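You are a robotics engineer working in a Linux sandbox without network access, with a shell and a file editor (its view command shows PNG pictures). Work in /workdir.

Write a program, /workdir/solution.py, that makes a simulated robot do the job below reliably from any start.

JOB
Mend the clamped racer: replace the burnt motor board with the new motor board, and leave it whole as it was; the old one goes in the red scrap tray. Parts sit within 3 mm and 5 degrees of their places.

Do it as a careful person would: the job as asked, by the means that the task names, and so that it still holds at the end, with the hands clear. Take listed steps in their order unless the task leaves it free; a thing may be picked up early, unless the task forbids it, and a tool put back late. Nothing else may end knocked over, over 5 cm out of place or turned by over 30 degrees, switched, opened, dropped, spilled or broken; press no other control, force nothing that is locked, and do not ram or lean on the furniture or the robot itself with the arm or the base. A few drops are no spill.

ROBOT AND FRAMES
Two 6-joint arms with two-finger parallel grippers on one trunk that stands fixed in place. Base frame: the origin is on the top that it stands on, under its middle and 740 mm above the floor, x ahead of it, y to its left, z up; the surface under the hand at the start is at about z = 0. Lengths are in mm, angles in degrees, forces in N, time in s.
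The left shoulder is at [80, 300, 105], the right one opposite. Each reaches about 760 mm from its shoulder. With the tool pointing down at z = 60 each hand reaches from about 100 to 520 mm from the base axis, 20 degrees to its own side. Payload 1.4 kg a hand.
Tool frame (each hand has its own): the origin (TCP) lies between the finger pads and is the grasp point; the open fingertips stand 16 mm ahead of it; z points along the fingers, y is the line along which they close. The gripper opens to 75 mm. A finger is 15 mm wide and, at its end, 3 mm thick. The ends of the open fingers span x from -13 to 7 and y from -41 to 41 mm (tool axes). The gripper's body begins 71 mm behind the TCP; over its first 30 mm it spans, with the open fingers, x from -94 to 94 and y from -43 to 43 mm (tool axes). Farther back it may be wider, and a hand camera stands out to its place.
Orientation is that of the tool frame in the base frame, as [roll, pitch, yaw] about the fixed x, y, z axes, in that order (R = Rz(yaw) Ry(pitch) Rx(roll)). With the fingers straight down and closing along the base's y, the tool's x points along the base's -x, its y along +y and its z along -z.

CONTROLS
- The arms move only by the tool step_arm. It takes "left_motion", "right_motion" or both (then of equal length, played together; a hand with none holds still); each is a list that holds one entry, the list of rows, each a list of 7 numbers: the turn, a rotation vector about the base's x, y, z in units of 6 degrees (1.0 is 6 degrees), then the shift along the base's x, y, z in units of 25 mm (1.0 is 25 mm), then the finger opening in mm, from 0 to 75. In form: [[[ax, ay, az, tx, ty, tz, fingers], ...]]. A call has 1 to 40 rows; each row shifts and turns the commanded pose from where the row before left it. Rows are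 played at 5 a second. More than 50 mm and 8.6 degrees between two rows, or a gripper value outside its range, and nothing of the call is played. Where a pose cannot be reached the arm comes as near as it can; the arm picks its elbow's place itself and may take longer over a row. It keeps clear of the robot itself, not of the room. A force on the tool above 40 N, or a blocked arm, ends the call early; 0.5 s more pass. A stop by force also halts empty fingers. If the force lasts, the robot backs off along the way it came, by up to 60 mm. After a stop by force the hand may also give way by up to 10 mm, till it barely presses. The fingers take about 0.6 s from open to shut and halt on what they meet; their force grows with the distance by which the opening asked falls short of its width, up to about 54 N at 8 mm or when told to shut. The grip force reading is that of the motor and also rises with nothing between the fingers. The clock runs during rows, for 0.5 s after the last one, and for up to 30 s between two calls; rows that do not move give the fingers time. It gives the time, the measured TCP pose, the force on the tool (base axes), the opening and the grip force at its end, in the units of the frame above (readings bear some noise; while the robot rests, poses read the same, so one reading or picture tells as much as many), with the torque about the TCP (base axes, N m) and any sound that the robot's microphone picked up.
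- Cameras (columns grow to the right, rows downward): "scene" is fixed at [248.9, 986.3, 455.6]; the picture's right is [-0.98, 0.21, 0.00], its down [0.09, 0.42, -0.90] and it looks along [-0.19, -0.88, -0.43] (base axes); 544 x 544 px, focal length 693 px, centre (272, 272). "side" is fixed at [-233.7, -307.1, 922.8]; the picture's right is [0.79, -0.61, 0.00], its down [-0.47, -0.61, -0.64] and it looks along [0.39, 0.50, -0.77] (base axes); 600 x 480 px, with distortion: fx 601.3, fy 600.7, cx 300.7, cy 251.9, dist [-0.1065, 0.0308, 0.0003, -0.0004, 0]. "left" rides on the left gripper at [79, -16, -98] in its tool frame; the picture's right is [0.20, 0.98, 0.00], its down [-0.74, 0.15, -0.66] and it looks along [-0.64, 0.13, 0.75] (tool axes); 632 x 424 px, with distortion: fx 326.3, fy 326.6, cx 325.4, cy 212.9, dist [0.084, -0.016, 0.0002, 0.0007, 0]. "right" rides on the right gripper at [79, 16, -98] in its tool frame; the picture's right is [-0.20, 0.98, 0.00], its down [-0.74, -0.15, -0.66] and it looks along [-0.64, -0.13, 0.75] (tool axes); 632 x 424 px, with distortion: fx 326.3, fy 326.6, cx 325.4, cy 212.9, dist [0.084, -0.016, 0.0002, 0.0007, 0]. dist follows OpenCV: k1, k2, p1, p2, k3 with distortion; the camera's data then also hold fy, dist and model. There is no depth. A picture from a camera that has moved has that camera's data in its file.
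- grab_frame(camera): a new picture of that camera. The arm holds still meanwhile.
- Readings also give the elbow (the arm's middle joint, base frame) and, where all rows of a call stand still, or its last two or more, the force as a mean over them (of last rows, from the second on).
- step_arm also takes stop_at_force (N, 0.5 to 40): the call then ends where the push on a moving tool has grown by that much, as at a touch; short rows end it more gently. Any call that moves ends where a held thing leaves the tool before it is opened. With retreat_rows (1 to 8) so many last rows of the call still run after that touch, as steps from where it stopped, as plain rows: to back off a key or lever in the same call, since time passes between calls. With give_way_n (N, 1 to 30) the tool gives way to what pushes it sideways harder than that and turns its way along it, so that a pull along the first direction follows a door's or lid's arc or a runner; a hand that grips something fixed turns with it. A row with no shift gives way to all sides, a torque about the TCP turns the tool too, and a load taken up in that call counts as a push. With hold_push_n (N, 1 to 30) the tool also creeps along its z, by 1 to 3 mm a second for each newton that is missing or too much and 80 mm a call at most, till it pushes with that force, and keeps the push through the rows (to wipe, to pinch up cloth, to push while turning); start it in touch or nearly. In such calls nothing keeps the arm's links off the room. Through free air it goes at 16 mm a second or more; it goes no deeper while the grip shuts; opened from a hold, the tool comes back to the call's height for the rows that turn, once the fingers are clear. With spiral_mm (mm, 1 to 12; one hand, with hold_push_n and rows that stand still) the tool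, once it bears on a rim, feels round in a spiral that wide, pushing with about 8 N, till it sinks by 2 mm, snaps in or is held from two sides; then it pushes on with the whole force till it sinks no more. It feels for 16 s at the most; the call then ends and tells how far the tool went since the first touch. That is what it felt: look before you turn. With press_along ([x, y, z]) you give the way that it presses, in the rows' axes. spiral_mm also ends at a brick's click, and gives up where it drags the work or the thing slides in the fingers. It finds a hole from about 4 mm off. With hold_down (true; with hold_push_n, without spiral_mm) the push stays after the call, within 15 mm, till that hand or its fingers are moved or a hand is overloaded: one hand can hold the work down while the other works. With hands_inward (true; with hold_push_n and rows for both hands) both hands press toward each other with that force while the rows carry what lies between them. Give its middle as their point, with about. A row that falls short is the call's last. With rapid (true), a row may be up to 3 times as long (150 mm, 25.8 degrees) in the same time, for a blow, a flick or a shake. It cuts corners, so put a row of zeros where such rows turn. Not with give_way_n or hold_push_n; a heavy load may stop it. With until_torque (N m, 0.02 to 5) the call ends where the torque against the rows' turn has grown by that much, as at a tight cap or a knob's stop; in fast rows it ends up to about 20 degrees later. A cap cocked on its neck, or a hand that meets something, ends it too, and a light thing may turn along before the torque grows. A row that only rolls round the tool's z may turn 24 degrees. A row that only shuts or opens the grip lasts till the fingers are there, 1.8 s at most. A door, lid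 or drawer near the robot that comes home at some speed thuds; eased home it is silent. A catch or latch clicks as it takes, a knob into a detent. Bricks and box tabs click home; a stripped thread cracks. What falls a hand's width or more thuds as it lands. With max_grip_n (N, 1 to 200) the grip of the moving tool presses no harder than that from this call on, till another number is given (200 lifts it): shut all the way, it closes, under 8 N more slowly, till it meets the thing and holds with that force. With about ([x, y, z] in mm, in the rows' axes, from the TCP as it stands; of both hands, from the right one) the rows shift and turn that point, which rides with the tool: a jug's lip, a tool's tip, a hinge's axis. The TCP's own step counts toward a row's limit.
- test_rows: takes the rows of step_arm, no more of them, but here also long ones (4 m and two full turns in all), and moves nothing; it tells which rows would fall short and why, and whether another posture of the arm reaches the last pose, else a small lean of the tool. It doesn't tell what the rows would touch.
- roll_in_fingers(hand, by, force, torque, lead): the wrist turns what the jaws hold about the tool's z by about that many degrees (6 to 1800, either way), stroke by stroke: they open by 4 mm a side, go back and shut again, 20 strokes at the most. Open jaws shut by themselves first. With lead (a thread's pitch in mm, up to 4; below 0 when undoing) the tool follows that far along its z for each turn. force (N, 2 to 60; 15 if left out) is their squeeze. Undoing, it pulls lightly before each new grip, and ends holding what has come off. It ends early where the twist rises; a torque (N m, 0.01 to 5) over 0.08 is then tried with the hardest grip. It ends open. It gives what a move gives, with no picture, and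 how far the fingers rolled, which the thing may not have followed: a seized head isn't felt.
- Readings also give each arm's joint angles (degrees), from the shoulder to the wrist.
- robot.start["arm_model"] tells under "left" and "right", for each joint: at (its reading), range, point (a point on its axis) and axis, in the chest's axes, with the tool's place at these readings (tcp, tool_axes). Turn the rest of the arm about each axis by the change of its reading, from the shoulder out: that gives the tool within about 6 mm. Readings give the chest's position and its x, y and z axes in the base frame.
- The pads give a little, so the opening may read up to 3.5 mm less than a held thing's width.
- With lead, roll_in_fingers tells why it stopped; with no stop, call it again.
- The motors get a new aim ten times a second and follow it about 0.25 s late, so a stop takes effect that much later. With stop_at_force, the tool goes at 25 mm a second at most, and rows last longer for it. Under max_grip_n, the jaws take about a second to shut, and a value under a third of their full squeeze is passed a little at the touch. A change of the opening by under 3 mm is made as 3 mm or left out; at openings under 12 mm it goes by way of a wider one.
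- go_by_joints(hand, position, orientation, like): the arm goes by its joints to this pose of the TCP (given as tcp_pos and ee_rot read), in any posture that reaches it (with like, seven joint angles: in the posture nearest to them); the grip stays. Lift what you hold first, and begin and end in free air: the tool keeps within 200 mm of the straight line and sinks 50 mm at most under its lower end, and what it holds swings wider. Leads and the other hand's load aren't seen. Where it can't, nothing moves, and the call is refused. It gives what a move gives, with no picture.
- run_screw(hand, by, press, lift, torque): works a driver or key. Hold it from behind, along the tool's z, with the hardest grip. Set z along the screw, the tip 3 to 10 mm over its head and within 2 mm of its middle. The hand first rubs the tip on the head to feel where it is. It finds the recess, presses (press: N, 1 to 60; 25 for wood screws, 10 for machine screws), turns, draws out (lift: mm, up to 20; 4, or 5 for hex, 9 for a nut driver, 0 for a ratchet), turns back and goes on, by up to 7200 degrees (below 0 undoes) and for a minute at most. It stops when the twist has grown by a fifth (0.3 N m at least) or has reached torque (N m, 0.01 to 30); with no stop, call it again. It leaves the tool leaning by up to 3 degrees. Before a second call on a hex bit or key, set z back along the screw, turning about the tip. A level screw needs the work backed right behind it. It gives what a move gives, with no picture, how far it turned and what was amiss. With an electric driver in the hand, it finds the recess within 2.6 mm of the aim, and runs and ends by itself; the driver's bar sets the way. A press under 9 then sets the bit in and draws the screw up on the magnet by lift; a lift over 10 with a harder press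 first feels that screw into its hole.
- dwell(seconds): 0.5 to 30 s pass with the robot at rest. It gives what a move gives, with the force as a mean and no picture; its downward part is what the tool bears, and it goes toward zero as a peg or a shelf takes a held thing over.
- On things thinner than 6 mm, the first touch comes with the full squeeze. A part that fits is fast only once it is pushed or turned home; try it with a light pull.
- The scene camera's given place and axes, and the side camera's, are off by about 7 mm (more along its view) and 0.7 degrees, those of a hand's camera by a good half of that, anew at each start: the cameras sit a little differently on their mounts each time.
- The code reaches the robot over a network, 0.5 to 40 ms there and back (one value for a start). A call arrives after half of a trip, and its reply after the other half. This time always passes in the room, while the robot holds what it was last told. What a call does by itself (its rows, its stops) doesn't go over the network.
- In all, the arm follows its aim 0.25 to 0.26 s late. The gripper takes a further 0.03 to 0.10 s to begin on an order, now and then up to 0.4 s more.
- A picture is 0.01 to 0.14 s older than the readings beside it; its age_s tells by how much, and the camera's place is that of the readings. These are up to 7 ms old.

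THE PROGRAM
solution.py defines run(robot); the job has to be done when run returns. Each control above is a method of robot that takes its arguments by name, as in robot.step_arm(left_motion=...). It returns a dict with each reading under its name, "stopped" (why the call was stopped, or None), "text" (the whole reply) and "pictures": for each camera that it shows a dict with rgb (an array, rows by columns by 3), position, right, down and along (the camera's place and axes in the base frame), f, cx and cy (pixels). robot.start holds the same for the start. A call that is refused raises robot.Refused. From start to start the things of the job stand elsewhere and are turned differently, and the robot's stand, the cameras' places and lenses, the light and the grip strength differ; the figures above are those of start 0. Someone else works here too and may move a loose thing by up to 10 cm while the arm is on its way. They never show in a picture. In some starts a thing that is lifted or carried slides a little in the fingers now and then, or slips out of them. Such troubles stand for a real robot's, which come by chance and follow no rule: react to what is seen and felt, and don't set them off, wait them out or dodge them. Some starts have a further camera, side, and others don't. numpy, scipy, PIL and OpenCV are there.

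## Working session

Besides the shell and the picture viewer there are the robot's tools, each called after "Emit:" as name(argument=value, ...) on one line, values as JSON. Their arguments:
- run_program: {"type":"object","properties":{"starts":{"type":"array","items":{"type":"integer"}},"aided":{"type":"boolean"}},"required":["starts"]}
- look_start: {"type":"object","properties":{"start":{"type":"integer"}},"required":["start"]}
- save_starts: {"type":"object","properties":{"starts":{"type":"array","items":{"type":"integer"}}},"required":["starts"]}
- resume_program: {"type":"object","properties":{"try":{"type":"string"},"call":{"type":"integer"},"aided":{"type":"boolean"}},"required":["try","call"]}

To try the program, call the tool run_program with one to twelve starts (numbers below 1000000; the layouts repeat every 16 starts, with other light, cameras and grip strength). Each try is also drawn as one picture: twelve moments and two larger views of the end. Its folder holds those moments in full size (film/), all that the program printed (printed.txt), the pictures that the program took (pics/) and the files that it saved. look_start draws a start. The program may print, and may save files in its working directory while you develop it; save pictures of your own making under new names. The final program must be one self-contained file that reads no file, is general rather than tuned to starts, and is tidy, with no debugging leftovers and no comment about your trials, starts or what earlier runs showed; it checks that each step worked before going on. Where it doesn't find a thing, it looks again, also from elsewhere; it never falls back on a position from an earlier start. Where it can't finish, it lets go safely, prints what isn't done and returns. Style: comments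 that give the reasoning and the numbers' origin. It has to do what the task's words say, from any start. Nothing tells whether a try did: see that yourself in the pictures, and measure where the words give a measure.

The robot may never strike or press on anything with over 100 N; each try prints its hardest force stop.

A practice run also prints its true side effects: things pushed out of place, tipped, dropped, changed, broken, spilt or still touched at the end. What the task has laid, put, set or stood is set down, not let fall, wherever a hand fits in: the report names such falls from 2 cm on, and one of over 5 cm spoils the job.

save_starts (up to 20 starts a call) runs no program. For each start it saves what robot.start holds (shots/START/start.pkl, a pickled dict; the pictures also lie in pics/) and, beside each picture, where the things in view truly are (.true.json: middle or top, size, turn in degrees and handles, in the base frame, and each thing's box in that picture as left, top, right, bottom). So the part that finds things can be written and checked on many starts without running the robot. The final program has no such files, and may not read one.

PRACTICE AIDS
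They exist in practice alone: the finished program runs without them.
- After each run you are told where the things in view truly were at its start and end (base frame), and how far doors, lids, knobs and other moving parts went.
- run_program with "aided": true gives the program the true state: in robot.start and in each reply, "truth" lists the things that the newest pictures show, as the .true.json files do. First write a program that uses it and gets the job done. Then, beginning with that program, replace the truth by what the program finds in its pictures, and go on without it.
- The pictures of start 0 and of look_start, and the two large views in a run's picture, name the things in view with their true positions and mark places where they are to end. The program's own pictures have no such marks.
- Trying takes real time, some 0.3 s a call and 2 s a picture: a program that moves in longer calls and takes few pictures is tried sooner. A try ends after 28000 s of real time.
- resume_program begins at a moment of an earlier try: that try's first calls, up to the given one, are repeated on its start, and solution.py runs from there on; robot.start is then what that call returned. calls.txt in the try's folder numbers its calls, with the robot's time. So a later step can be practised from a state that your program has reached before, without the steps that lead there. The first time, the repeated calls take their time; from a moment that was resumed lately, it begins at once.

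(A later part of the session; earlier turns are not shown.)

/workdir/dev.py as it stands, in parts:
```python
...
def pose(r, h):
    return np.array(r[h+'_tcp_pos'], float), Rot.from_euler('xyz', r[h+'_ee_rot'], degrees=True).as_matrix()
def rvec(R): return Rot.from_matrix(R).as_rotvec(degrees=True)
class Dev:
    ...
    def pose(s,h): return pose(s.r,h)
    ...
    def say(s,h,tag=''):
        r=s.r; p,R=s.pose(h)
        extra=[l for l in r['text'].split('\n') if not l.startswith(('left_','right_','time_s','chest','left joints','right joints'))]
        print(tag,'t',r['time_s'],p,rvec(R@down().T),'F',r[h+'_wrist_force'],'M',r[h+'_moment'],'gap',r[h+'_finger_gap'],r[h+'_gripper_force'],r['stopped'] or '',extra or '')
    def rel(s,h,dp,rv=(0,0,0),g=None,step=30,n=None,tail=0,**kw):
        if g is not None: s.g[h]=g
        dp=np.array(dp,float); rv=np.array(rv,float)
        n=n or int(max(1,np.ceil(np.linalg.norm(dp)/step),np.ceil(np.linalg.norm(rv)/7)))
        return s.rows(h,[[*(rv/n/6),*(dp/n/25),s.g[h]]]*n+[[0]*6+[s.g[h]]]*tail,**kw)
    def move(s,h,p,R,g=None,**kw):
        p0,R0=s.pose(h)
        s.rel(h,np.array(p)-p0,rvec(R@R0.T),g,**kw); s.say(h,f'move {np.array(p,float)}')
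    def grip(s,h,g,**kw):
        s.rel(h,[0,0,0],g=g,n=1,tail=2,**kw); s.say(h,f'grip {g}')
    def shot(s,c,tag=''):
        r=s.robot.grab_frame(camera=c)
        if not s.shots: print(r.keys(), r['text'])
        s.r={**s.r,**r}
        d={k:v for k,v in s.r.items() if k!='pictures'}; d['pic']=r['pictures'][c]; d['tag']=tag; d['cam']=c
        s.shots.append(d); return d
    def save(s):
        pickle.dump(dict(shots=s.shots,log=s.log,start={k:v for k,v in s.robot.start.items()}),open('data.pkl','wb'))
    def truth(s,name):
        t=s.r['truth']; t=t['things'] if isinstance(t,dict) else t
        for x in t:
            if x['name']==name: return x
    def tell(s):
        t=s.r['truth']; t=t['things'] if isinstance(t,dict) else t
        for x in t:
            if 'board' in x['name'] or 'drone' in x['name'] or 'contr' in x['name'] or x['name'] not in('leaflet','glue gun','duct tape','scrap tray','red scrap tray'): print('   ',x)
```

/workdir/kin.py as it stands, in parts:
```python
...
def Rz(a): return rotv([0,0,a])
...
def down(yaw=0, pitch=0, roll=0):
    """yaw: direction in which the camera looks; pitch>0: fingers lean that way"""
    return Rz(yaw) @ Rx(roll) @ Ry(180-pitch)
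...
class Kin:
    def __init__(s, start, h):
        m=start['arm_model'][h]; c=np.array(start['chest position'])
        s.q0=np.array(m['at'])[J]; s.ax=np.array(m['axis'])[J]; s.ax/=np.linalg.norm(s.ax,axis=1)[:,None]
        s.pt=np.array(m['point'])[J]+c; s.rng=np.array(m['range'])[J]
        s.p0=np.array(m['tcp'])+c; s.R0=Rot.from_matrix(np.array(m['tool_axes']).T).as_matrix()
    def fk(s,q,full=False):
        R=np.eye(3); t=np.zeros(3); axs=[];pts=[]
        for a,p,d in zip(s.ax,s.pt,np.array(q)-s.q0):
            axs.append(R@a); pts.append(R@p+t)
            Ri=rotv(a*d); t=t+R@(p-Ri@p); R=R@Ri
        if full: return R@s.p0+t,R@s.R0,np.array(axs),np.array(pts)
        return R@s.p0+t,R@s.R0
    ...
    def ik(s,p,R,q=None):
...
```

View /tmp/m.png

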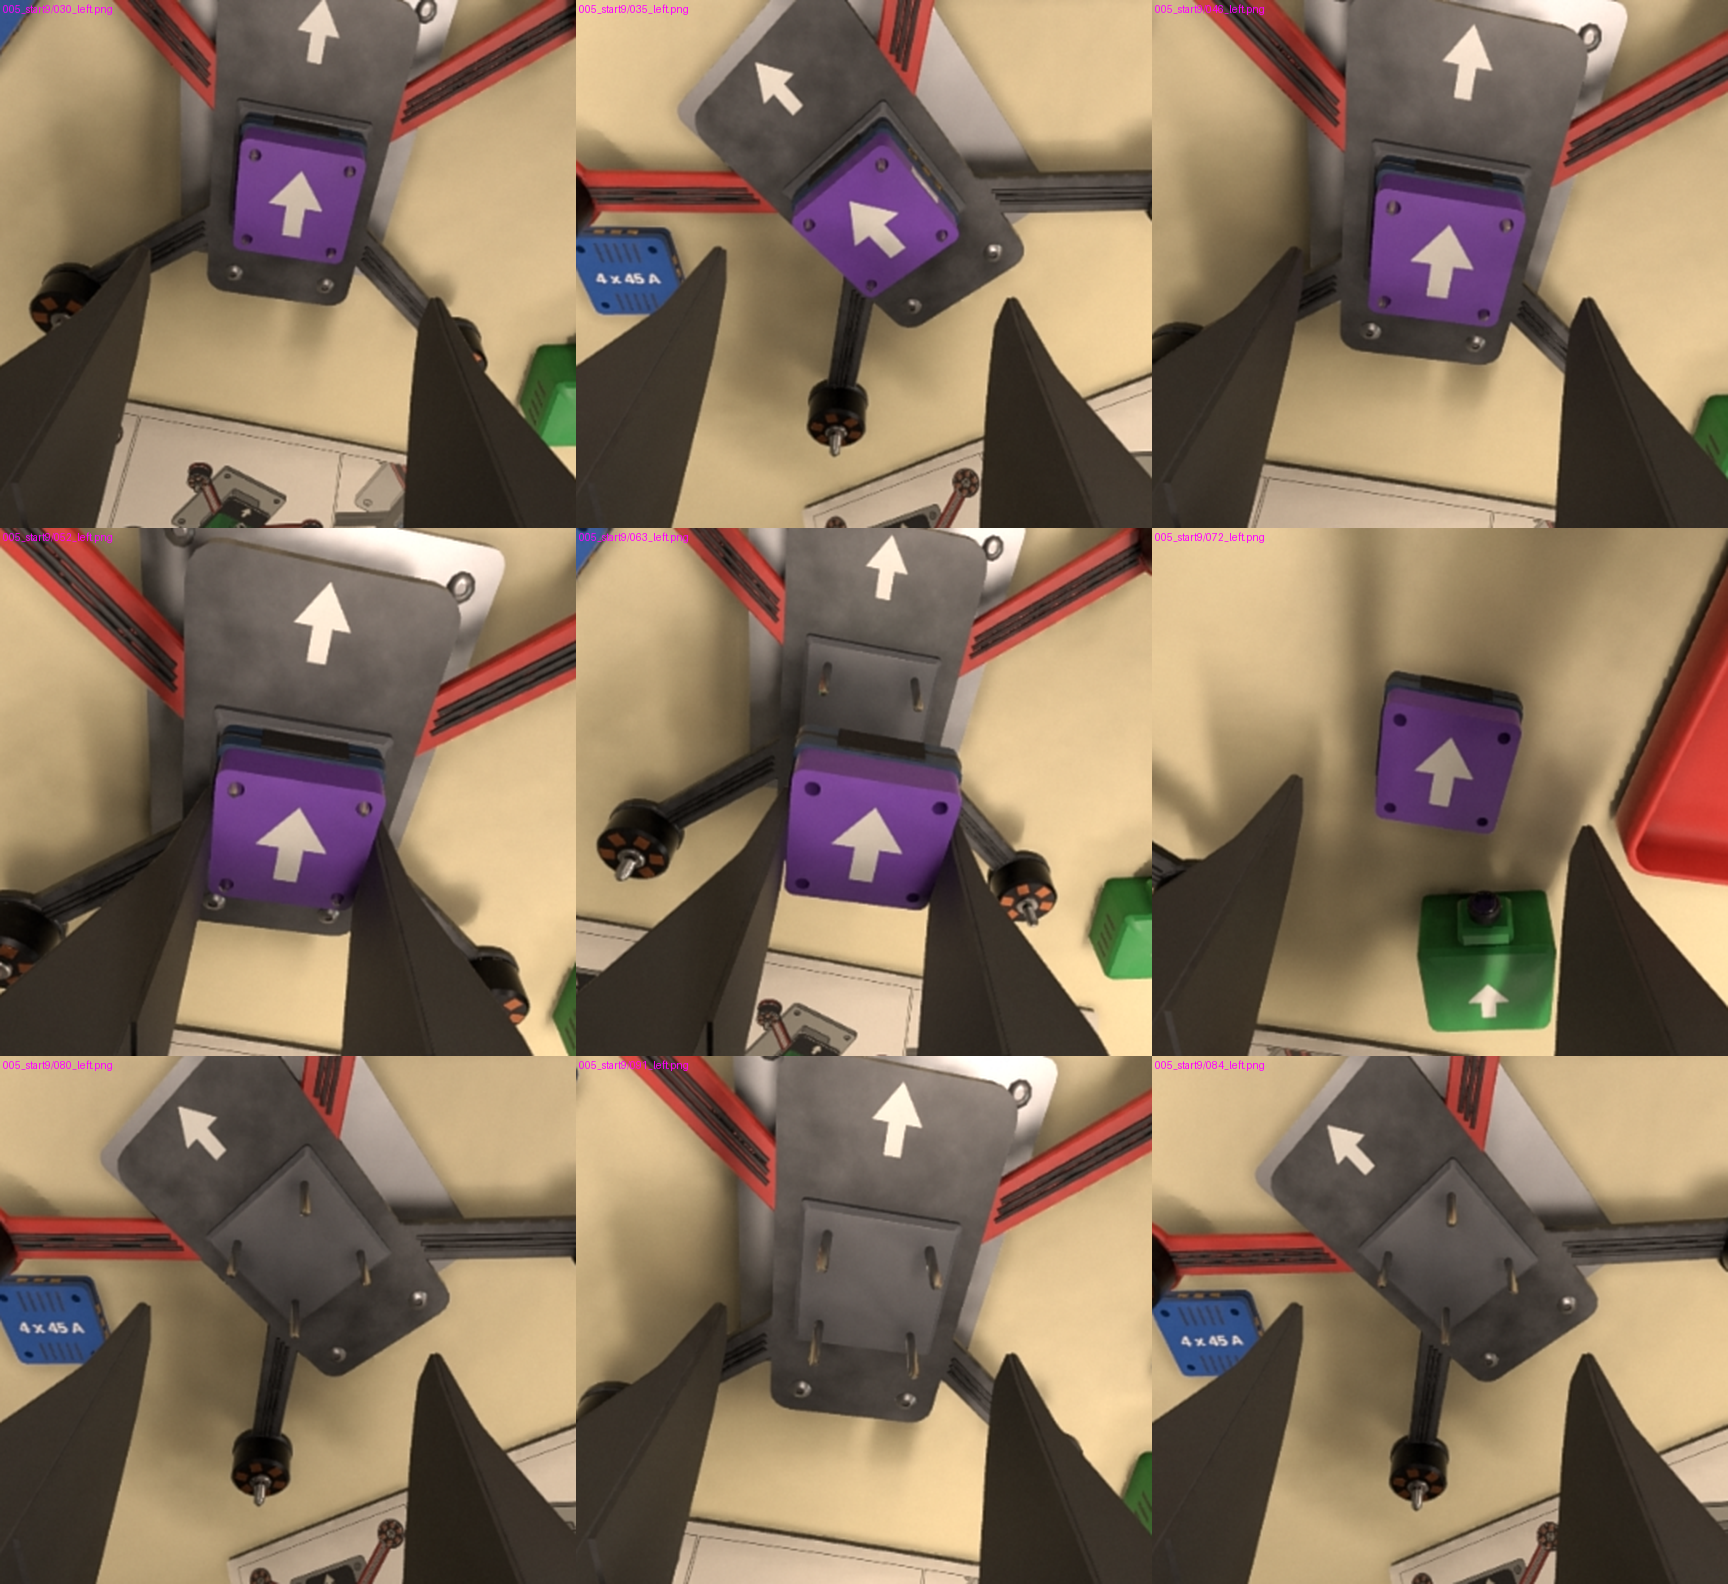

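```bash
cd /workdir; grep -o "stopped in.*" runs/005_start9/printed.txt | sort -u | cut -c1-400; cat > solution.py <<'EOF'
import sys; sys.path.insert(0,'/workdir')
from dev import *
np.set_printoptions(precision=2)
def run(robot):
    d=Dev(robot); h='left'
    K=Kin(robot.start,h)
    p,R=d.pose(h)
    def to(p1,R1,**kw):
        nonlocal p,R
        d.rel(h,p1-p,rvec(R1@R.T),**kw); p,R=p1,R1
    to(np.array([280,296,130.]),down()); to(np.array([205,60,120.]),down())
    q0=K.ik(p,R)[0]
    out=[]
    for j in range(6):
        st=[0.15,0.15,0.15,0.3,0.3,0.3][j]
        seq=list(range(1,9))+list(range(7,-9,-1))+list(range(-7,1))
        res=[]
        for k in seq:
            q=q0.copy(); q[j]+=k*st
            to(*K.fk(q))
            qm=K.ik(*d.pose(h),q0)[0]
            out.append((j,q,qm,d.r[h+'_joint angles'],d.r[h+'_wrist_force']))
            res.append(qm[j]-q0[j])
        print(j,st,np.array(res))
    for i in range(3):
        d.r=robot.dwell(seconds=3); print(K.ik(*d.pose(h),q0)[0]-q0)
    pickle.dump(out,open('fr.pkl','wb'))
EOF
```

```text
stopped in row 1 (left hand): the held thing left the tool; the commanded pose is now the measured one ['stopped in row 1 (left hand): the held thing left the tool; the commanded pose is now the measured one']
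stopped in row 3 (left hand): the held thing left the tool; the commanded pose is now the measured one ['stopped in row 3 (left hand): the held thing left the tool; the commanded pose is now the measured one']
stopped in row 8 (left hand): the force on the tool changed by as much as was asked; the commanded pose now lies on the row's line, as far along as the tool got ["stopped in row 8 (left hand): the force on the tool changed by as much as was asked; the commanded pose now lies on the row's line, as far along as the tool got"]
```

Emit:
run_program(starts=[9,4])

```text
start 9: the program ran to its end; ended at 151 s after 197 calls; force stops 0; side effects: none; picture: runs/006_start9/film.png
truly, at the start (base frame, mm): new motor board middle [174.0, -63.0, 5.0], turned 50.0 degrees; drone canopy middle [197.0, 60.0, 58.0], turned -90.0 degrees; red scrap tray top [200.0, 350.0, 4.0], turned -90.0 degrees; scrap tray middle [200.0, 350.0, 13.0], turned -90.0 degrees; glue gun middle [565.0, -460.0, 18.0], turned -86.0 degrees; leaflet middle [492.0, 44.0, 133.0], turned -97.0 degrees; duct tape middle [565.0, 580.0, 24.0], turned -94.0 degrees
truly, at the end (base frame, mm): new motor board middle [174.0, -63.0, 5.0], turned 50.0 degrees; drone canopy middle [197.0, 60.0, 58.0], turned -90.0 degrees; red scrap tray top [200.0, 350.0, 4.0], turned -90.0 degrees; glue gun middle [565.0, -460.0, 18.0], turned -86.0 degrees; leaflet middle [492.0, 44.0, 133.0], turned -97.0 degrees; scrap tray middle [200.0, 350.0, 13.0], turned -90.0 degrees
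0 0.15 [-0.31 -0.12  0.07  0.41  0.41  0.47  0.77  0.89  0.88  0.75  0.7   0.54  0.52  0.5   0.4   0.36  0.05 -0.02 -0.17 -0.3  -0.39 -0.49 -0.86 -0.94 -0.9  -0.9  -0.77 -0.7  -0.6  -0.45 -0.37 -0.28]
1 0.15 [-0.24 -0.13 -0.13 -0.16 -0.11  0.49  0.52  0.72  0.8   0.75  0.68  0.7   0.7   0.68  0.67  0.59  0.42  0.44  0.01  0.07 -0.12 -0.15 -0.36 -0.36 -0.36 -0.33 -0.32 -0.29 -0.33 -0.24 -0.24 -0.33]
2 0.15 [ 0.18  0.21  0.22  0.38  0.47  0.72  0.76  0.95  0.98  0.97  0.95  0.81  0.84  0.71  0.51 -0.08 -0.07 -0.12 -0.16 -0.21 -0.24 -0.6  -0.58 -0.67 -0.69 -0.61 -0.64 -0.64 -0.59 -0.55 -0.3  -0.27]
3 0.3 [ 0.21  0.3   1.07  1.03  1.38  1.74  2.06  2.05  2.03  1.99  2.    1.58  1.43  1.02  0.64  0.12  0.1  -0.24 -0.54 -0.73 -0.9  -1.36 -1.5  -2.47 -2.03 -2.15 -1.5  -1.11 -1.09 -0.77 -0.67 -0.43]
4 0.3 [ 0.11  0.36  0.57  0.79  1.36  1.36  1.72  2.    2.    2.    1.72  1.56  1.34  1.    0.7   0.56 -0.08 -0.08 -0.36 -1.   -1.   -1.36 -1.44 -2.   -2.   -2.   -1.72 -1.44 -1.22 -1.   -0.78 -0.42]
5 0.3 [ 0.13  0.13  0.66  0.77  0.98  1.14  1.35  1.93  1.99  1.54  1.53  1.3   1.13  0.73  0.53  0.16 -0.05 -0.24 -0.72 -1.02 -1.22 -1.43 -1.96 -2.09 -2.09 -2.07 -1.81 -1.82 -1.37 -1.13 -0.95 -0.53]
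[-0.05  0.   -0.04  0.08 -0.22 -0.55]
[-0.05  0.   -0.04  0.08 -0.22 -0.55]
[-0.04  0.02 -0.06  0.08 -0.22 -0.54]

start 4: the program ran to its end; ended at 156 s after 197 calls; force stops 0; side effects: none; picture: runs/006_start4/film.png
truly, at the start (base frame, mm): new motor board middle [168.0, -59.0, 5.0], turned -96.0 degrees; drone canopy middle [197.0, 60.0, 58.0], turned -90.0 degrees; red scrap tray top [200.0, 350.0, 4.0], turned -90.0 degrees; leaflet middle [496.0, 31.0, 133.0], turned -86.0 degrees; scrap tray middle [200.0, 350.0, 13.0], turned -90.0 degrees; glue gun middle [565.0, -460.0, 18.0], turned -86.0 degrees; duct tape middle [565.0, 580.0, 24.0], turned -94.0 degrees
truly, at the end (base frame, mm): new motor board middle [168.0, -59.0, 5.0], turned -96.0 degrees; drone canopy middle [197.0, 60.0, 58.0], turned -90.0 degrees; red scrap tray top [200.0, 350.0, 4.0], turned -90.0 degrees; glue gun middle [565.0, -460.0, 18.0], turned -86.0 degrees; leaflet middle [496.0, 31.0, 133.0], turned -86.0 degrees; scrap tray middle [200.0, 350.0, 13.0], turned -90.0 degrees
0 0.15 [ 0.02  0.14  0.21  0.25  0.25  0.59  0.6   0.94  0.9   0.78  0.72  0.65  0.56  0.4   0.27  0.15  0.01 -0.14 -0.25 -0.43 -0.5  -0.82 -0.94 -0.95 -0.95 -0.86 -0.79 -0.78 -0.72 -0.66 -0.39 -0.18]
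1 0.15 [-0.28 -0.22 -0.23 -0.23  0.42  0.43  0.46  0.74  0.72  0.8   0.82  0.73  0.73  0.68  0.58  0.46  0.5   0.05  0.06  0.04 -0.29 -0.3  -0.39 -0.41 -0.46 -0.67 -0.62 -0.56 -0.56 -0.55 -0.55 -0.51]
2 0.15 [ 0.18  0.36  0.34  0.36  0.35  0.81  0.84  1.12  1.11  1.16  1.1   0.93  0.92  0.87  0.84  0.38  0.21  0.04 -0.23 -0.26 -0.27 -0.36 -0.3  -0.69 -0.69 -0.65 -0.69 -0.6  -0.62 -0.63 -0.01 -0.02]
3 0.3 [ 0.15  0.12  0.65  0.63  1.14  1.9   1.9   2.01  2.09  2.03  1.56  1.54  1.13  0.67  0.67  0.12 -0.4  -0.4  -0.71 -1.13 -1.13 -1.61 -1.75 -1.94 -2.   -1.88 -1.52 -1.28 -1.37 -0.98 -0.65 -0.5 ]
4 0.3 [-0.05  0.42  0.65  0.94  1.15  1.36  1.58  2.08  1.94  1.94  1.64  1.36  1.36  1.08  0.71  0.36  0.22 -0.14 -0.5  -0.78 -1.08 -1.5  -1.64 -2.28 -2.2  -1.92 -1.92 -1.64 -1.28 -1.06 -0.7  -0.48]
5 0.3 [ 0.07  0.38  0.38  0.78  0.94  1.45  1.55  2.07  2.03  1.63  1.59  1.38  0.96  0.76  0.53  0.23 -0.05 -0.25 -0.72 -0.82 -1.22 -1.46 -1.82 -2.2  -2.27 -1.98 -1.98 -1.78 -1.15 -1.04 -0.64 -0.35]
[-0.04 -0.06  0.06 -0.01 -0.14 -0.34]
[-0.04 -0.06  0.06 -0.01 -0.14 -0.34]
[-0.04 -0.06  0.06 -0.01 -0.14 -0.34]
```

```bash
cd /workdir; cat > solution.py <<'EOF'
import sys; sys.path.insert(0,'/workdir')
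from dev import *
def run(robot):
    d=Dev(robot); h='left'
    def put(x,y,z):
        d.move(h,[x,y,120],down()); d.move(h,[x,y,z+25],down())
        d.rel(h,[0,0,-40],step=4,stop_at_force=6); d.say(h,'down')
        d.grip(h,75); d.rel(h,[0,0,40]); d.move(h,[x,y,120],down())
    d.move(h,[280,296,140],down())
    d.move(h,[205,60,130],down());d.move(h,[205,60,100],down())
    d.move(h,[205,60,68],down(0)); d.grip(h,0); d.rel(h,[0,0,55],step=8)
    put(310,240,30)
    d.move(h,[205,60,125],down()); d.move(h,[205,60,95],down()); d.shot(h,'fc'); d.move(h,[205,60,77],down());d.move(h,[205,60,75],down()); d.shot(h,'pre')
    d.grip(h,0); p0,R0=d.pose(h); d.shot(h,'held')
    d.rel(h,[0,0,22],step=4); d.say(h,'up'); d.shot(h,'held'); d.tell()
    for off in [(0,0,0),(1,0,0),(2,0,0),(3,0,0),(-1,0,0),(-2,0,0),(-3,0,0),(0,1,0),(0,2,0),(0,3,0),(0,-1,0),(0,-2,0),(0,-3,0),(0,0,2),(0,0,4),(0,0,-2),(0,0,-4),(0,0,6)]:
        for z in (22,17,14,12):
            p,R=d.pose(h); d.rel(h,p0+[off[0],off[1],z]-p,rvec(Rz(off[2])@R0@R.T))
        p,R=d.pose(h); a=(p-p0,rvec(R@R0.T))
        d.rel(h,[0,0,-18],step=1.5,stop_at_force=5)
        p,R=d.pose(h); print(off,*a,'->',p-p0,rvec(R@R0.T),d.r[h+'_wrist_force'],d.r[h+'_finger_gap'],d.truth('flight controller'))
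        d.rel(h,[0,0,p0[2]+24-p[2]],step=4)
    d.save()
EOF
```

```text
(no output)
```

Emit:
run_program(starts=[4], aided=true)

```text
start 4: the program ran to its end; ended at 129 s after 130 calls; force stops 0; side effects: mend fc is still touched; picture: runs/007_start4/film.png
truly, at the start (base frame, mm): new motor board middle [168.0, -59.0, 5.0], turned -96.0 degrees; drone canopy middle [197.0, 60.0, 58.0], turned -90.0 degrees; red scrap tray top [200.0, 350.0, 4.0], turned -90.0 degrees; leaflet middle [496.0, 31.0, 133.0], turned -86.0 degrees; scrap tray middle [200.0, 350.0, 13.0], turned -90.0 degrees; glue gun middle [565.0, -460.0, 18.0], turned -86.0 degrees; duct tape middle [565.0, 580.0, 24.0], turned -94.0 degrees
truly, at the end (base frame, mm): new motor board middle [168.0, -59.0, 5.0], turned -96.0 degrees; flight controller middle [204.0, 61.0, 78.0], turned -84.0 degrees; drone canopy middle [305.0, 237.0, 18.0], turned -88.0 degrees; burnt motor board middle [205.0, 59.0, 49.0], turned -90.0 degrees; red scrap tray top [200.0, 350.0, 4.0], turned -90.0 degrees; glue gun middle [565.0, -460.0, 18.0], turned -86.0 degrees; leaflet middle [496.0, 31.0, 133.0], turned -86.0 degrees; scrap tray middle [200.0, 350.0, 13.0], turned -90.0 degrees
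90.0, 'tilt': 0, 'foot_top_z': [54.0, 64.0]}
(0, 2, 0) [-0.6  2.6 12.8] [-0.  -0.1  0.1] -> [-2.4  3.7 12.8] [ 0.1 -0.  -0.1] [-1.0, 0.4, -0.4] 38.9 {'name': 'flight controller', 'centre': [203.0, 63.0, 72.0], 'size': [40.0, 40.0, 10.0], 'yaw': -90.0, 'tilt': 0, 'foot_top_z': [67.0, 77.0]}
(0, 3, 0) [-0.7  4.3 12.7] [ 0.1  0.1 -0.1] -> [-2.2  5.  13. ] [ 0.4  0.3 -0.3] [0.3, 0.0, -0.1] 38.9 {'name': 'flight controller', 'centre': [202.0, 64.0, 72.0], 'size': [40.0, 40.0, 10.0], 'yaw': -90.0, 'tilt': 1, 'foot_top_z': [67.0, 78.0]}
(0, -1, 0) [ 0.4 -1.5 12.9] [ 0.1  0.1 -0.1] -> [-0.7 -0.3 12.7] [ 0.3  0.2 -0. ] [0.0, -1.2, 0.5] 38.9 {'name': 'flight controller', 'centre': [204.0, 59.0, 72.0], 'size': [40.0, 40.0, 10.0], 'yaw': -90.0, 'tilt': 1, 'foot_top_z': [67.0, 77.0]}
(0, -2, 0) [-0.5 -2.  12.8] [-0.  -0.1  0. ] -> [-0.2 -1.4 13. ] [-0.  -0.1  0.1] [1.5, -0.5, 0.5] 38.9 {'name': 'flight controller', 'centre': [204.0, 58.0, 72.0], 'size': [40.0, 40.0, 10.0], 'yaw': -90.0, 'tilt': 0, 'foot_top_z': [67.0, 77.0]}
(0, -3, 0) [-0.5 -2.7 12.9] [-0.1 -0.1  0. ] -> [-1.2 -1.5 13.2] [ 0.2  0.1 -0. ] [0.1, 1.5, -1.4] 38.9 {'name': 'flight controller', 'centre': [204.0, 58.0, 72.0], 'size': [40.0, 40.0, 10.0], 'yaw': -90.0, 'tilt': 0, 'foot_top_z': [67.0, 77.0]}
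(0, 0, 2) [-0.1 -0.3 13.1] [-0.2 -0.2  2. ] -> [ 0.6 -0.2 12.8] [-0.5  0.1  2.3] [-0.7, -0.6, 1.1] 38.9 {'name': 'flight controller', 'centre': [204.0, 59.0, 72.0], 'size': [40.0, 40.0, 10.0], 'yaw': -88.0, 'tilt': 0, 'foot_top_z': [67.0, 77.0]}
(0, 0, 4) [-0.2  0.6 13.2] [-0.1 -0.3  4. ] -> [-0.3  0.7 12.8] [-0.2 -0.3  4.1] [0.0, 0.3, 0.3] 38.9 {'name': 'flight controller', 'centre': [204.0, 60.0, 72.0], 'size': [40.0, 40.0, 10.0], 'yaw': -86.0, 'tilt': 0, 'foot_top_z': [67.0, 77.0]}
(0, 0, -2) [ 0.3 -0.5 12.7] [ 0.   0.  -2.2] -> [-0.7  1.1 13.4] [ 0.2  0.2 -2.2] [-0.2, 0.6, 0.0] 38.9 {'name': 'flight controller', 'centre': [204.0, 60.0, 72.0], 'size': [40.0, 40.0, 10.0], 'yaw': -92.0, 'tilt': 0, 'foot_top_z': [67.0, 78.0]}
(0, 0, -4) [-0.8 -0.3 12.5] [-0.1 -0.2 -4.1] -> [-2.4  1.7 13.6] [ 0.1  0.2 -4.4] [0.6, 0.4, 0.0] 38.9 {'name': 'flight controller', 'centre': [202.0, 61.0, 73.0], 'size': [40.0, 40.0, 10.0], 'yaw': -95.0, 'tilt': 0, 'foot_top_z': [68.0, 78.0]}
(0, 0, 6) [ 0.7  0.3 12.6] [-0.1 -0.1  6.3] -> [ 1.1  0.  12.5] [-0.2 -0.2  6.3] [0.7, -1.2, 1.3] 38.9 {'name': 'flight controller', 'centre': [205.0, 59.0, 72.0], 'size': [40.0, 40.0, 10.0], 'yaw': -84.0, 'tilt': 0, 'foot_top_z': [67.0, 77.0]}
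```

```bash
cd /workdir; sed -e "s/'name': 'flight controller', //; s/'size': \[[^]]*\], //" runs/007_start4/printed.txt | cut -c1-220 | tail -28
```

```text
move [205.  60.  95.] t 21.2 [206.   58.2  99.8] [-0.1 -0.4  0.1] F [0.8, 0.2, 1.0] M [-0.01, 0.03, 0.01] gap 75.1 0.0  
dict_keys(['stopped', 'text', 'taken', 'truth', 'pictures']) taken
move [205.  60.  77.] t 21.9 [204.5  60.   76.6] [ 0.3 -0.1  0.2] F [-0.3, -0.5, -0.2] M [0.01, 0.02, 0.03] gap 75.1 0.1  
move [205.  60.  75.] t 22.7 [204.5  59.8  74.4] [ 0.   0.1 -0.2] F [-0.8, -0.1, 0.9] M [0.01, -0.03, 0.02] gap 75.1 0.2  
grip 0 t 24.2 [204.   63.8  74.3] [ 1.   0.1 -0.3] F [-0.4, 0.2, 0.1] M [0.04, -0.02, -0.01] gap 38.9 53.4  
up t 26.0 [205.7  62.5  89.5] [ 1.1  0.2 -0.3] F [-1.1, 0.1, -0.6] M [0.02, -0.04, 0.0] gap 38.9 52.3  
    {'name': 'new motor board', 'centre': [168.0, -59.0, 5.0], 'yaw': -96.0, 'tilt': 0, 'foot_top_z': [0.0, 10.0]}
    {'centre': [206.0, 58.0, 74.0], 'yaw': -90.0, 'tilt': 0, 'foot_top_z': [69.0, 79.0]}
    {'name': 'drone canopy', 'centre': [305.0, 237.0, 18.0], 'yaw': -88.0, 'tilt': 0, 'foot_top_z': [0.0, 36.0]}
    {'name': 'burnt motor board', 'centre': [205.0, 59.0, 49.0], 'yaw': -90.0, 'tilt': 0, 'foot_top_z': [44.0, 54.0]}
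(0, 0, 0) [-0.9  0.1 13.1] [0.  0.2 0. ] -> [-0.6 -0.2 12.9] [-0.1  0.1  0.1] [0.5, -0.1, 0.7] 38.9 {'centre': [204.0, 59.0, 72.0], 'yaw': -90.0, 'tilt': 0, 'foot_top_z': [67.0, 77.0]}
(1, 0, 0) [ 1.3 -1.2 13.8] [-0.4 -0.3 -0.1] -> [ 0.4 -0.6 12.9] [-0.2 -0.2 -0.1] [0.4, -0.3, 1.0] 38.9 {'centre': [205.0, 59.0, 72.0], 'yaw': -90.0, 'tilt': 0, 'foot_top_z': [67.0, 77.0]}
(2, 0, 0) [ 2.8 -0.7 13.4] [-0.2 -0.1 -0.1] -> [ 2.   0.2 12.8] [ 0.   0.1 -0.1] [-2.6, 1.8, -0.9] 38.9 {'centre': [207.0, 59.0, 72.0], 'yaw': -90.0, 'tilt': 0, 'foot_top_z': [67.0, 77.0]}
(3, 0, 0) [ 2.8 -1.1 12.7] [-0.2 -0.4 -0. ] -> [ 2.4  0.6 12.9] [-0.1  0.   0. ] [-0.8, 0.7, -0.3] 38.9 {'centre': [207.0, 60.0, 72.0], 'yaw': -90.0, 'tilt': 0, 'foot_top_z': [67.0, 77.0]}
(-1, 0, 0) [-1.1 -0.3 12.8] [-0.2  0.   0.2] -> [-1.6 -0.2 13. ] [-0.1  0.   0.1] [0.9, -1.1, 0.7] 38.9 {'centre': [203.0, 59.0, 72.0], 'yaw': -90.0, 'tilt': 0, 'foot_top_z': [67.0, 77.0]}
(-2, 0, 0) [-2.7  0.1 12.8] [ 0.1  0.1 -0.1] -> [-2.1  0.9 12.8] [0.1 0.2 0.1] [-0.9, -0.6, 0.3] 38.9 {'centre': [202.0, 60.0, 72.0], 'yaw': -90.0, 'tilt': 0, 'foot_top_z': [67.0, 77.0]}
(-3, 0, 0) [-2.8  0.3 12.9] [-0.1 -0.2 -0.2] -> [-3.3  0.6 12.8] [ 0.1 -0.  -0.2] [0.2, -0.1, 0.0] 38.9 {'centre': [201.0, 60.0, 72.0], 'yaw': -90.0, 'tilt': 0, 'foot_top_z': [67.0, 77.0]}
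(0, 1, 0) [ 0.3  1.4 14.2] [-0.2  0.1 -0.1] -> [ 0.1  0.5 -0.3] [-0.3 -0.1 -0.1] [0.1, -0.4, 4.9] 38.9 {'centre': [205.0, 60.0, 59.0], 'yaw': -90.0, 'tilt': 0, 'foot_top_z': [54.0, 64.0]}
(0, 2, 0) [-0.6  2.6 12.8] [-0.  -0.1  0.1] -> [-2.4  3.7 12.8] [ 0.1 -0.  -0.1] [-1.0, 0.4, -0.4] 38.9 {'centre': [203.0, 63.0, 72.0], 'yaw': -90.0, 'tilt': 0, 'foot_top_z': [67.0, 77.0]}
(0, 3, 0) [-0.7  4.3 12.7] [ 0.1  0.1 -0.1] -> [-2.2  5.  13. ] [ 0.4  0.3 -0.3] [0.3, 0.0, -0.1] 38.9 {'centre': [202.0, 64.0, 72.0], 'yaw': -90.0, 'tilt': 1, 'foot_top_z': [67.0, 78.0]}
(0, -1, 0) [ 0.4 -1.5 12.9] [ 0.1  0.1 -0.1] -> [-0.7 -0.3 12.7] [ 0.3  0.2 -0. ] [0.0, -1.2, 0.5] 38.9 {'centre': [204.0, 59.0, 72.0], 'yaw': -90.0, 'tilt': 1, 'foot_top_z': [67.0, 77.0]}
(0, -2, 0) [-0.5 -2.  12.8] [-0.  -0.1  0. ] -> [-0.2 -1.4 13. ] [-0.  -0.1  0.1] [1.5, -0.5, 0.5] 38.9 {'centre': [204.0, 58.0, 72.0], 'yaw': -90.0, 'tilt': 0, 'foot_top_z': [67.0, 77.0]}
(0, -3, 0) [-0.5 -2.7 12.9] [-0.1 -0.1  0. ] -> [-1.2 -1.5 13.2] [ 0.2  0.1 -0. ] [0.1, 1.5, -1.4] 38.9 {'centre': [204.0, 58.0, 72.0], 'yaw': -90.0, 'tilt': 0, 'foot_top_z': [67.0, 77.0]}
(0, 0, 2) [-0.1 -0.3 13.1] [-0.2 -0.2  2. ] -> [ 0.6 -0.2 12.8] [-0.5  0.1  2.3] [-0.7, -0.6, 1.1] 38.9 {'centre': [204.0, 59.0, 72.0], 'yaw': -88.0, 'tilt': 0, 'foot_top_z': [67.0, 77.0]}
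(0, 0, 4) [-0.2  0.6 13.2] [-0.1 -0.3  4. ] -> [-0.3  0.7 12.8] [-0.2 -0.3  4.1] [0.0, 0.3, 0.3] 38.9 {'centre': [204.0, 60.0, 72.0], 'yaw': -86.0, 'tilt': 0, 'foot_top_z': [67.0, 77.0]}
(0, 0, -2) [ 0.3 -0.5 12.7] [ 0.   0.  -2.2] -> [-0.7  1.1 13.4] [ 0.2  0.2 -2.2] [-0.2, 0.6, 0.0] 38.9 {'centre': [204.0, 60.0, 72.0], 'yaw': -92.0, 'tilt': 0, 'foot_top_z': [67.0, 78.0]}
(0, 0, -4) [-0.8 -0.3 12.5] [-0.1 -0.2 -4.1] -> [-2.4  1.7 13.6] [ 0.1  0.2 -4.4] [0.6, 0.4, 0.0] 38.9 {'centre': [202.0, 61.0, 73.0], 'yaw': -95.0, 'tilt': 0, 'foot_top_z': [68.0, 78.0]}
(0, 0, 6) [ 0.7  0.3 12.6] [-0.1 -0.1  6.3] -> [ 1.1  0.  12.5] [-0.2 -0.2  6.3] [0.7, -1.2, 1.3] 38.9 {'centre': [205.0, 59.0, 72.0], 'yaw': -84.0, 'tilt': 0, 'foot_top_z': [67.0, 77.0]}
```

```bash
cd /workdir; python3 - <<'EOF'
s=open('solution.py').read()
i=s.index("    for off in")
s=s[:i]+'''    p0=p0+[0,0.6,0]
    for off in [(1.5,0,0),(3,0,0),(-1.5,0,0),(0,1.5,0),(0,-1.5,0),(0,-3,0),(1,1,1),(1,1,-1),(1,1,2),(1,1,-2),(1,1,3),(1,-1,4)]:
        for z in (22,17,15,14):
            p,R=d.pose(h); d.rel(h,p0+[off[0],off[1],z]-p,rvec(Rz(off[2])@R0@R.T))
        d.rel(h,[0,0,-18],step=1.5,stop_at_force=4)
        p,R=d.pose(h); print(off,'->',p-p0,rvec(R@R0.T),d.r[h+'_wrist_force']); t=d.r['time_s']
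        if p[2]-p0[2]>8:
            d.rel(h,[0,0,0],n=2,hold_push_n=6,spiral_mm=4)
            p,R=d.pose(h); T=d.truth('flight controller'); print('      ',round(d.r['time_s']-t,1),p-p0,rvec(R@R0.T),d.r[h+'_wrist_force'],d.r[h+'_finger_gap'],T['centre'],T['yaw'],T['tilt'],[l for l in d.r['text'].split('\\n') if not l.startswith(('left_','right_','time_s','chest','left joints'))])
        d.rel(h,[0,0,p0[2]+28-p[2]],step=4)
    d.save()
'''
open('solution.py','w').write(s)
EOF
```

```text
(no output)
```

Emit:
run_program(starts=[4], aided=true)

```text
start 4: the program ran to its end; ended at 220 s after 104 calls; force stops 0; side effects: mend fc is still touched; picture: runs/008_start4/film.png
truly, at the start (base frame, mm): new motor board middle [168.0, -59.0, 5.0], turned -96.0 degrees; drone canopy middle [197.0, 60.0, 58.0], turned -90.0 degrees; red scrap tray top [200.0, 350.0, 4.0], turned -90.0 degrees; leaflet middle [496.0, 31.0, 133.0], turned -86.0 degrees; scrap tray middle [200.0, 350.0, 13.0], turned -90.0 degrees; glue gun middle [565.0, -460.0, 18.0], turned -86.0 degrees; duct tape middle [565.0, 580.0, 24.0], turned -94.0 degrees
truly, at the end (base frame, mm): new motor board middle [168.0, -59.0, 5.0], turned -96.0 degrees; flight controller middle [203.0, 71.0, 76.0], turned -87.0 degrees; drone canopy middle [305.0, 237.0, 18.0], turned -88.0 degrees; burnt motor board middle [205.0, 59.0, 49.0], turned -90.0 degrees; red scrap tray top [200.0, 350.0, 4.0], turned -90.0 degrees; glue gun middle [565.0, -460.0, 18.0], turned -86.0 degrees; leaflet middle [496.0, 31.0, 133.0], turned -86.0 degrees; scrap tray middle [200.0, 350.0, 13.0], turned -90.0 degrees
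8] 38.9 [205.0, 60.0, 60.0] -90.0 2 ['the left tool went since the first touch: [0.4, -1.9, -12.0]', 'stopped in row 2 (left hand): it sank and bears again, or is held from two sides; the commanded pose is now the measured one']
(0, -1.5, 0) -> [-0.4 -1.7 12.6] [-0.2 -0.1  0. ] [-0.1, 1.2, 0.1]
       12.5 [0.3 0.8 0.7] [-2.5  0.8  0.2] [0.2, 0.0, -0.5] 38.9 [205.0, 60.0, 60.0] -90.0 3 ['the left tool went since the first touch: [0.3, 2.2, -11.8]', 'stopped in row 2 (left hand): it sank and bears again, or is held from two sides; the commanded pose is now the measured one']
(0, -3, 0) -> [-0.5 -2.6 12.8] [0.1 0.1 0.1] [-1.0, 2.1, -1.0]
       17.3 [ 1.  -3.4 11. ] [-4.5  1.3  0.5] [-0.6, -3.2, 6.3] 38.9 [204.0, 54.0, 72.0] -90.0 5 ['the left tool went since the first touch: [-1.0, -1.7, -0.3]']
(1, 1, 1) -> [ 0.6  0.2 -0.3] [-0.4 -0.1  1. ] [0.7, -0.9, 0.1]
(1, 1, -1) -> [ 0.8  1.4 12.8] [-0.3 -0.3 -1. ] [1.8, -1.6, -0.5]
       10.5 [-0.2 -0.4  0.7] [ 1.   0.6 -1.1] [0.1, 0.1, 0.8] 38.9 [205.0, 60.0, 60.0] -91.0 1 ['the left tool went since the first touch: [-0.9, -1.5, -12.2]', 'stopped in row 2 (left hand): it sank and bears again, or is held from two sides; the commanded pose is now the measured one']
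(1, 1, 2) -> [ 0.1  2.8 12.6] [0.1 0.2 2.2] [-0.9, -0.1, 0.0]
       10.1 [-0.4 -0.5  0.4] [1.2 0.4 1.7] [0.0, 0.7, -0.4] 38.9 [205.0, 60.0, 60.0] -88.0 1 ['the left tool went since the first touch: [0.0, -1.5, -12.4]', 'stopped in row 2 (left hand): it sank and bears again, or is held from two sides; the commanded pose is now the measured one']
(1, 1, -2) -> [ 0.5  0.3 11.4] [-0.1  0.2 -2.1] [-0.2, -0.3, 0.6]
       3.3 [-0.1  0.   0. ] [-0.5  0.3 -1.7] [0.7, 0.1, -0.4] 38.9 [205.0, 60.0, 59.0] -92.0 0 ['the left tool went since the first touch: [0.0, 0.1, -11.3]', 'stopped in row 2 (left hand): it sank and bears again, or is held from two sides; the commanded pose is now the measured one']
(1, 1, 3) -> [ 1.3  0.4 12.5] [-0.5 -0.2  3.2] [0.3, -0.2, 0.3]
       11.2 [-0.5 -0.7  0. ] [ 0.9 -0.3  1.9] [0.3, 0.3, 0.0] 38.9 [205.0, 60.0, 60.0] -88.0 1 ['the left tool went since the first touch: [-0.6, -1.1, -12.5]', 'stopped in row 2 (left hand): it sank and bears again, or is held from two sides; the commanded pose is now the measured one']
(1, -1, 4) -> [ 0.2 -0.5 12.6] [-0.3 -0.   4.2] [0.1, 0.0, 0.8]
       17.1 [1.3 2.  9.3] [-3.4 -0.7  2.9] [-0.9, -2.2, 4.7] 38.9 [205.0, 60.0, 70.0] -88.0 3 ['the left tool went since the first touch: [0.7, 1.8, -2.1]']
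```

```bash
cd /workdir; grep -A40 "^(1.5, 0, 0)" runs/008_start4/printed.txt | cut -c1-300 | head -12
```

```text
(1.5, 0, 0) -> [ 1.3 -0.2  1.2] [-0.8 -0.3  0.2] [-0.1, 0.0, -0.3]
(3, 0, 0) -> [ 2.1  0.9 13.2] [ 0.4  0.2 -0.2] [-0.6, 1.7, -0.2]
       12.3 [0.8 0.6 0.3] [-2.6  0.1  0.2] [0.4, -0.6, 0.7] 38.9 [205.0, 60.0, 60.0] -90.0 3 ['the left tool went since the first touch: [-1.8, 0.5, -12.0]', 'stopped in row 2 (left hand): it sank and bears again, or is held from two sides; the commanded pose is now the measured one']
(-1.5, 0, 0) -> [-2.2 -0.2 12.9] [ 0.2  0.1 -0. ] [0.8, -0.9, 1.4]
       12.4 [0.7 0.6 0.4] [-2.9 -0.1  0.2] [-1.5, 1.9, 0.2] 38.9 [205.0, 60.0, 60.0] -90.0 3 ['the left tool went since the first touch: [2.4, 0.7, -12.1]', 'stopped in row 2 (left hand): it sank and bears again, or is held from two sides; the commanded pose is now the measured one']
(0, 1.5, 0) -> [-0.4  1.9 13.1] [0.5 0.1 0.1] [0.9, -0.9, 0.8]
       9.5 [-0.4 -0.3  1.1] [ 1.3  0.9 -0.2] [-0.4, 1.4, -0.8] 38.9 [205.0, 60.0, 60.0] -90.0 2 ['the left tool went since the first touch: [0.4, -1.9, -12.0]', 'stopped in row 2 (left hand): it sank and bears again, or is held from two sides; the commanded pose is now the measured one']
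(0, -1.5, 0) -> [-0.4 -1.7 12.6] [-0.2 -0.1  0. ] [-0.1, 1.2, 0.1]
       12.5 [0.3 0.8 0.7] [-2.5  0.8  0.2] [0.2, 0.0, -0.5] 38.9 [205.0, 60.0, 60.0] -90.0 3 ['the left tool went since the first touch: [0.3, 2.2, -11.8]', 'stopped in row 2 (left hand): it sank and bears again, or is held from two sides; the commanded pose is now the measured one']
(0, -3, 0) -> [-0.5 -2.6 12.8] [0.1 0.1 0.1] [-1.0, 2.1, -1.0]
       17.3 [ 1.  -3.4 11. ] [-4.5  1.3  0.5] [-0.6, -3.2, 6.3] 38.9 [204.0, 54.0, 72.0] -90.0 5 ['the left tool went since the first touch: [-1.0, -1.7, -0.3]']
(1, 1, 1) -> [ 0.6  0.2 -0.3] [-0.4 -0.1  1. ] [0.7, -0.9, 0.1]
```

```bash
cd /workdir; cat > vis0.py <<'EOF'
import numpy as np, cv2, pickle
from kin import *
def camRt(pic):
    R=Rot.from_matrix(np.array([pic['right'],pic['down'],pic['along']],float).T).as_matrix()
    return R,np.array(pic['position'],float)
def proj(pic,Pc):
    x=Pc[...,0]/Pc[...,2]; y=Pc[...,1]/Pc[...,2]
    k1,k2,p1,p2,k3=pic.get('dist',[0]*5); r2=x*x+y*y; k=1+r2*(k1+r2*(k2+r2*k3))
    xd=x*k+2*p1*x*y+p2*(r2+2*x*x); yd=y*k+p1*(r2+2*y*y)+2*p2*x*y
    return np.stack([pic['f']*xd+pic['cx'],pic.get('fy',pic['f'])*yd+pic['cy']],-1)
def rectify(pic,R,t,z,x0,x1,y0,y1,s=6):
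    """picture rows run along +x (top = x0), columns along +y"""
    X,Y=np.meshgrid(np.arange(x0,x1,1/s),np.arange(y0,y1,1/s),indexing='ij')
    P=np.stack([X,Y,np.full_like(X,z)],-1); uv=proj(pic,(P-t)@R).astype(np.float32)
    return cv2.remap(pic['rgb'],uv[...,0],uv[...,1],cv2.INTER_CUBIC)
def grid(im,x0,y0,s,step=10):
    im=im.copy()
    for x in range(int(np.ceil(x0/step))*step,int(x0+im.shape[0]/s)+1,step):
        r=int(round((x-x0)*s)); im[r:r+1,::3]=(0,255,255); cv2.putText(im,str(x),(2,r-2),0,0.35,(255,255,0))
    for y in range(int(np.ceil(y0/step))*step,int(y0+im.shape[1]/s)+1,step):
        c=int(round((y-y0)*s)); im[::3,c:c+1]=(0,255,255); cv2.putText(im,str(y),(c+2,10),0,0.35,(255,255,0))
    return im
def save(im,f='/tmp/m.png'): cv2.imwrite(f,im[...,::-1])
EOF
python3 - <<'EOF'
from vis0 import *
D=pickle.load(open('runs/005_start9/data.pkl','rb'))
o=np.array([205,60,0])
ims=[]
for i in (30,31,33):
    pic=D['shots'][i]['pic']; R,t=camRt(pic)
    ims.append(grid(rectify(pic,R,t-o,40,-95,65,-45,45,6),-95,-45,6))
save(np.hstack(ims))
EOF
```

```text
(no output)
```

View /tmp/m.png

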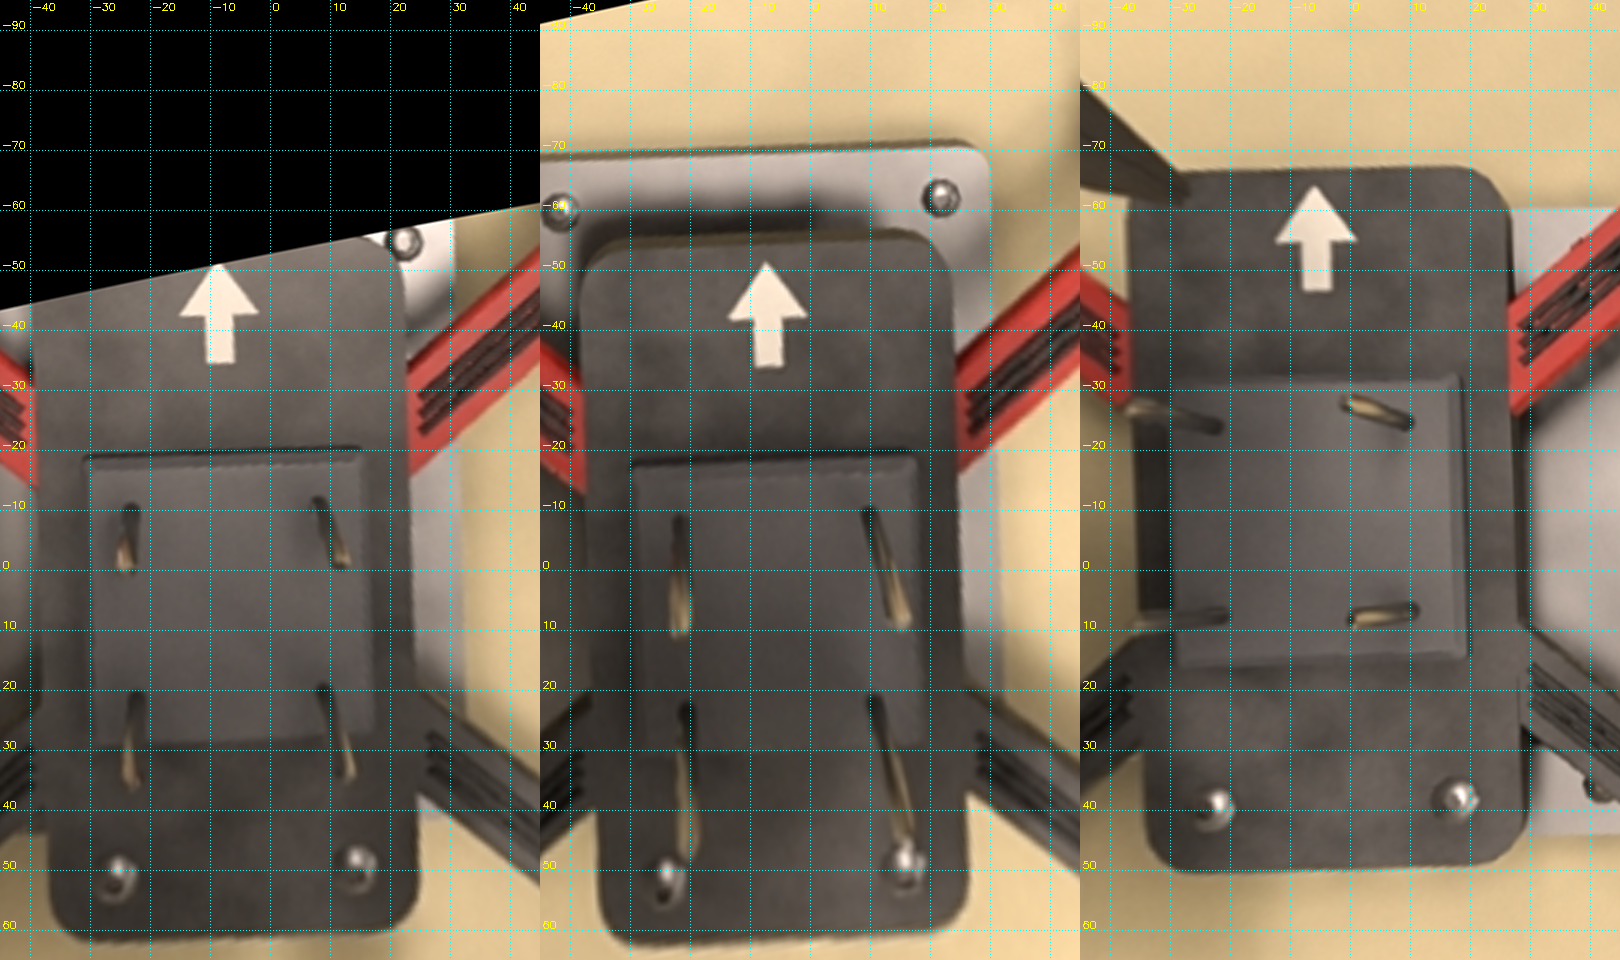

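```bash
cd /workdir; python3 - <<'EOF'
from vis0 import *
D=pickle.load(open('runs/005_start9/data.pkl','rb'))
o=np.array([205+4,60-7,0])
ims=[]
pic=D['shots'][31]['pic']; R,t=camRt(pic)
ims.append(grid(rectify(pic,R,t-o,37,-110,20,-120,120,5),-110,-120,5))
pic=D['shots'][37]['pic']; R,t=camRt(pic)
ims.append(grid(rectify(pic,R,t-o,37,-80,20,-120,120,5),-80,-120,5))
save(np.vstack(ims))
EOF
```

```text
(no output)
```

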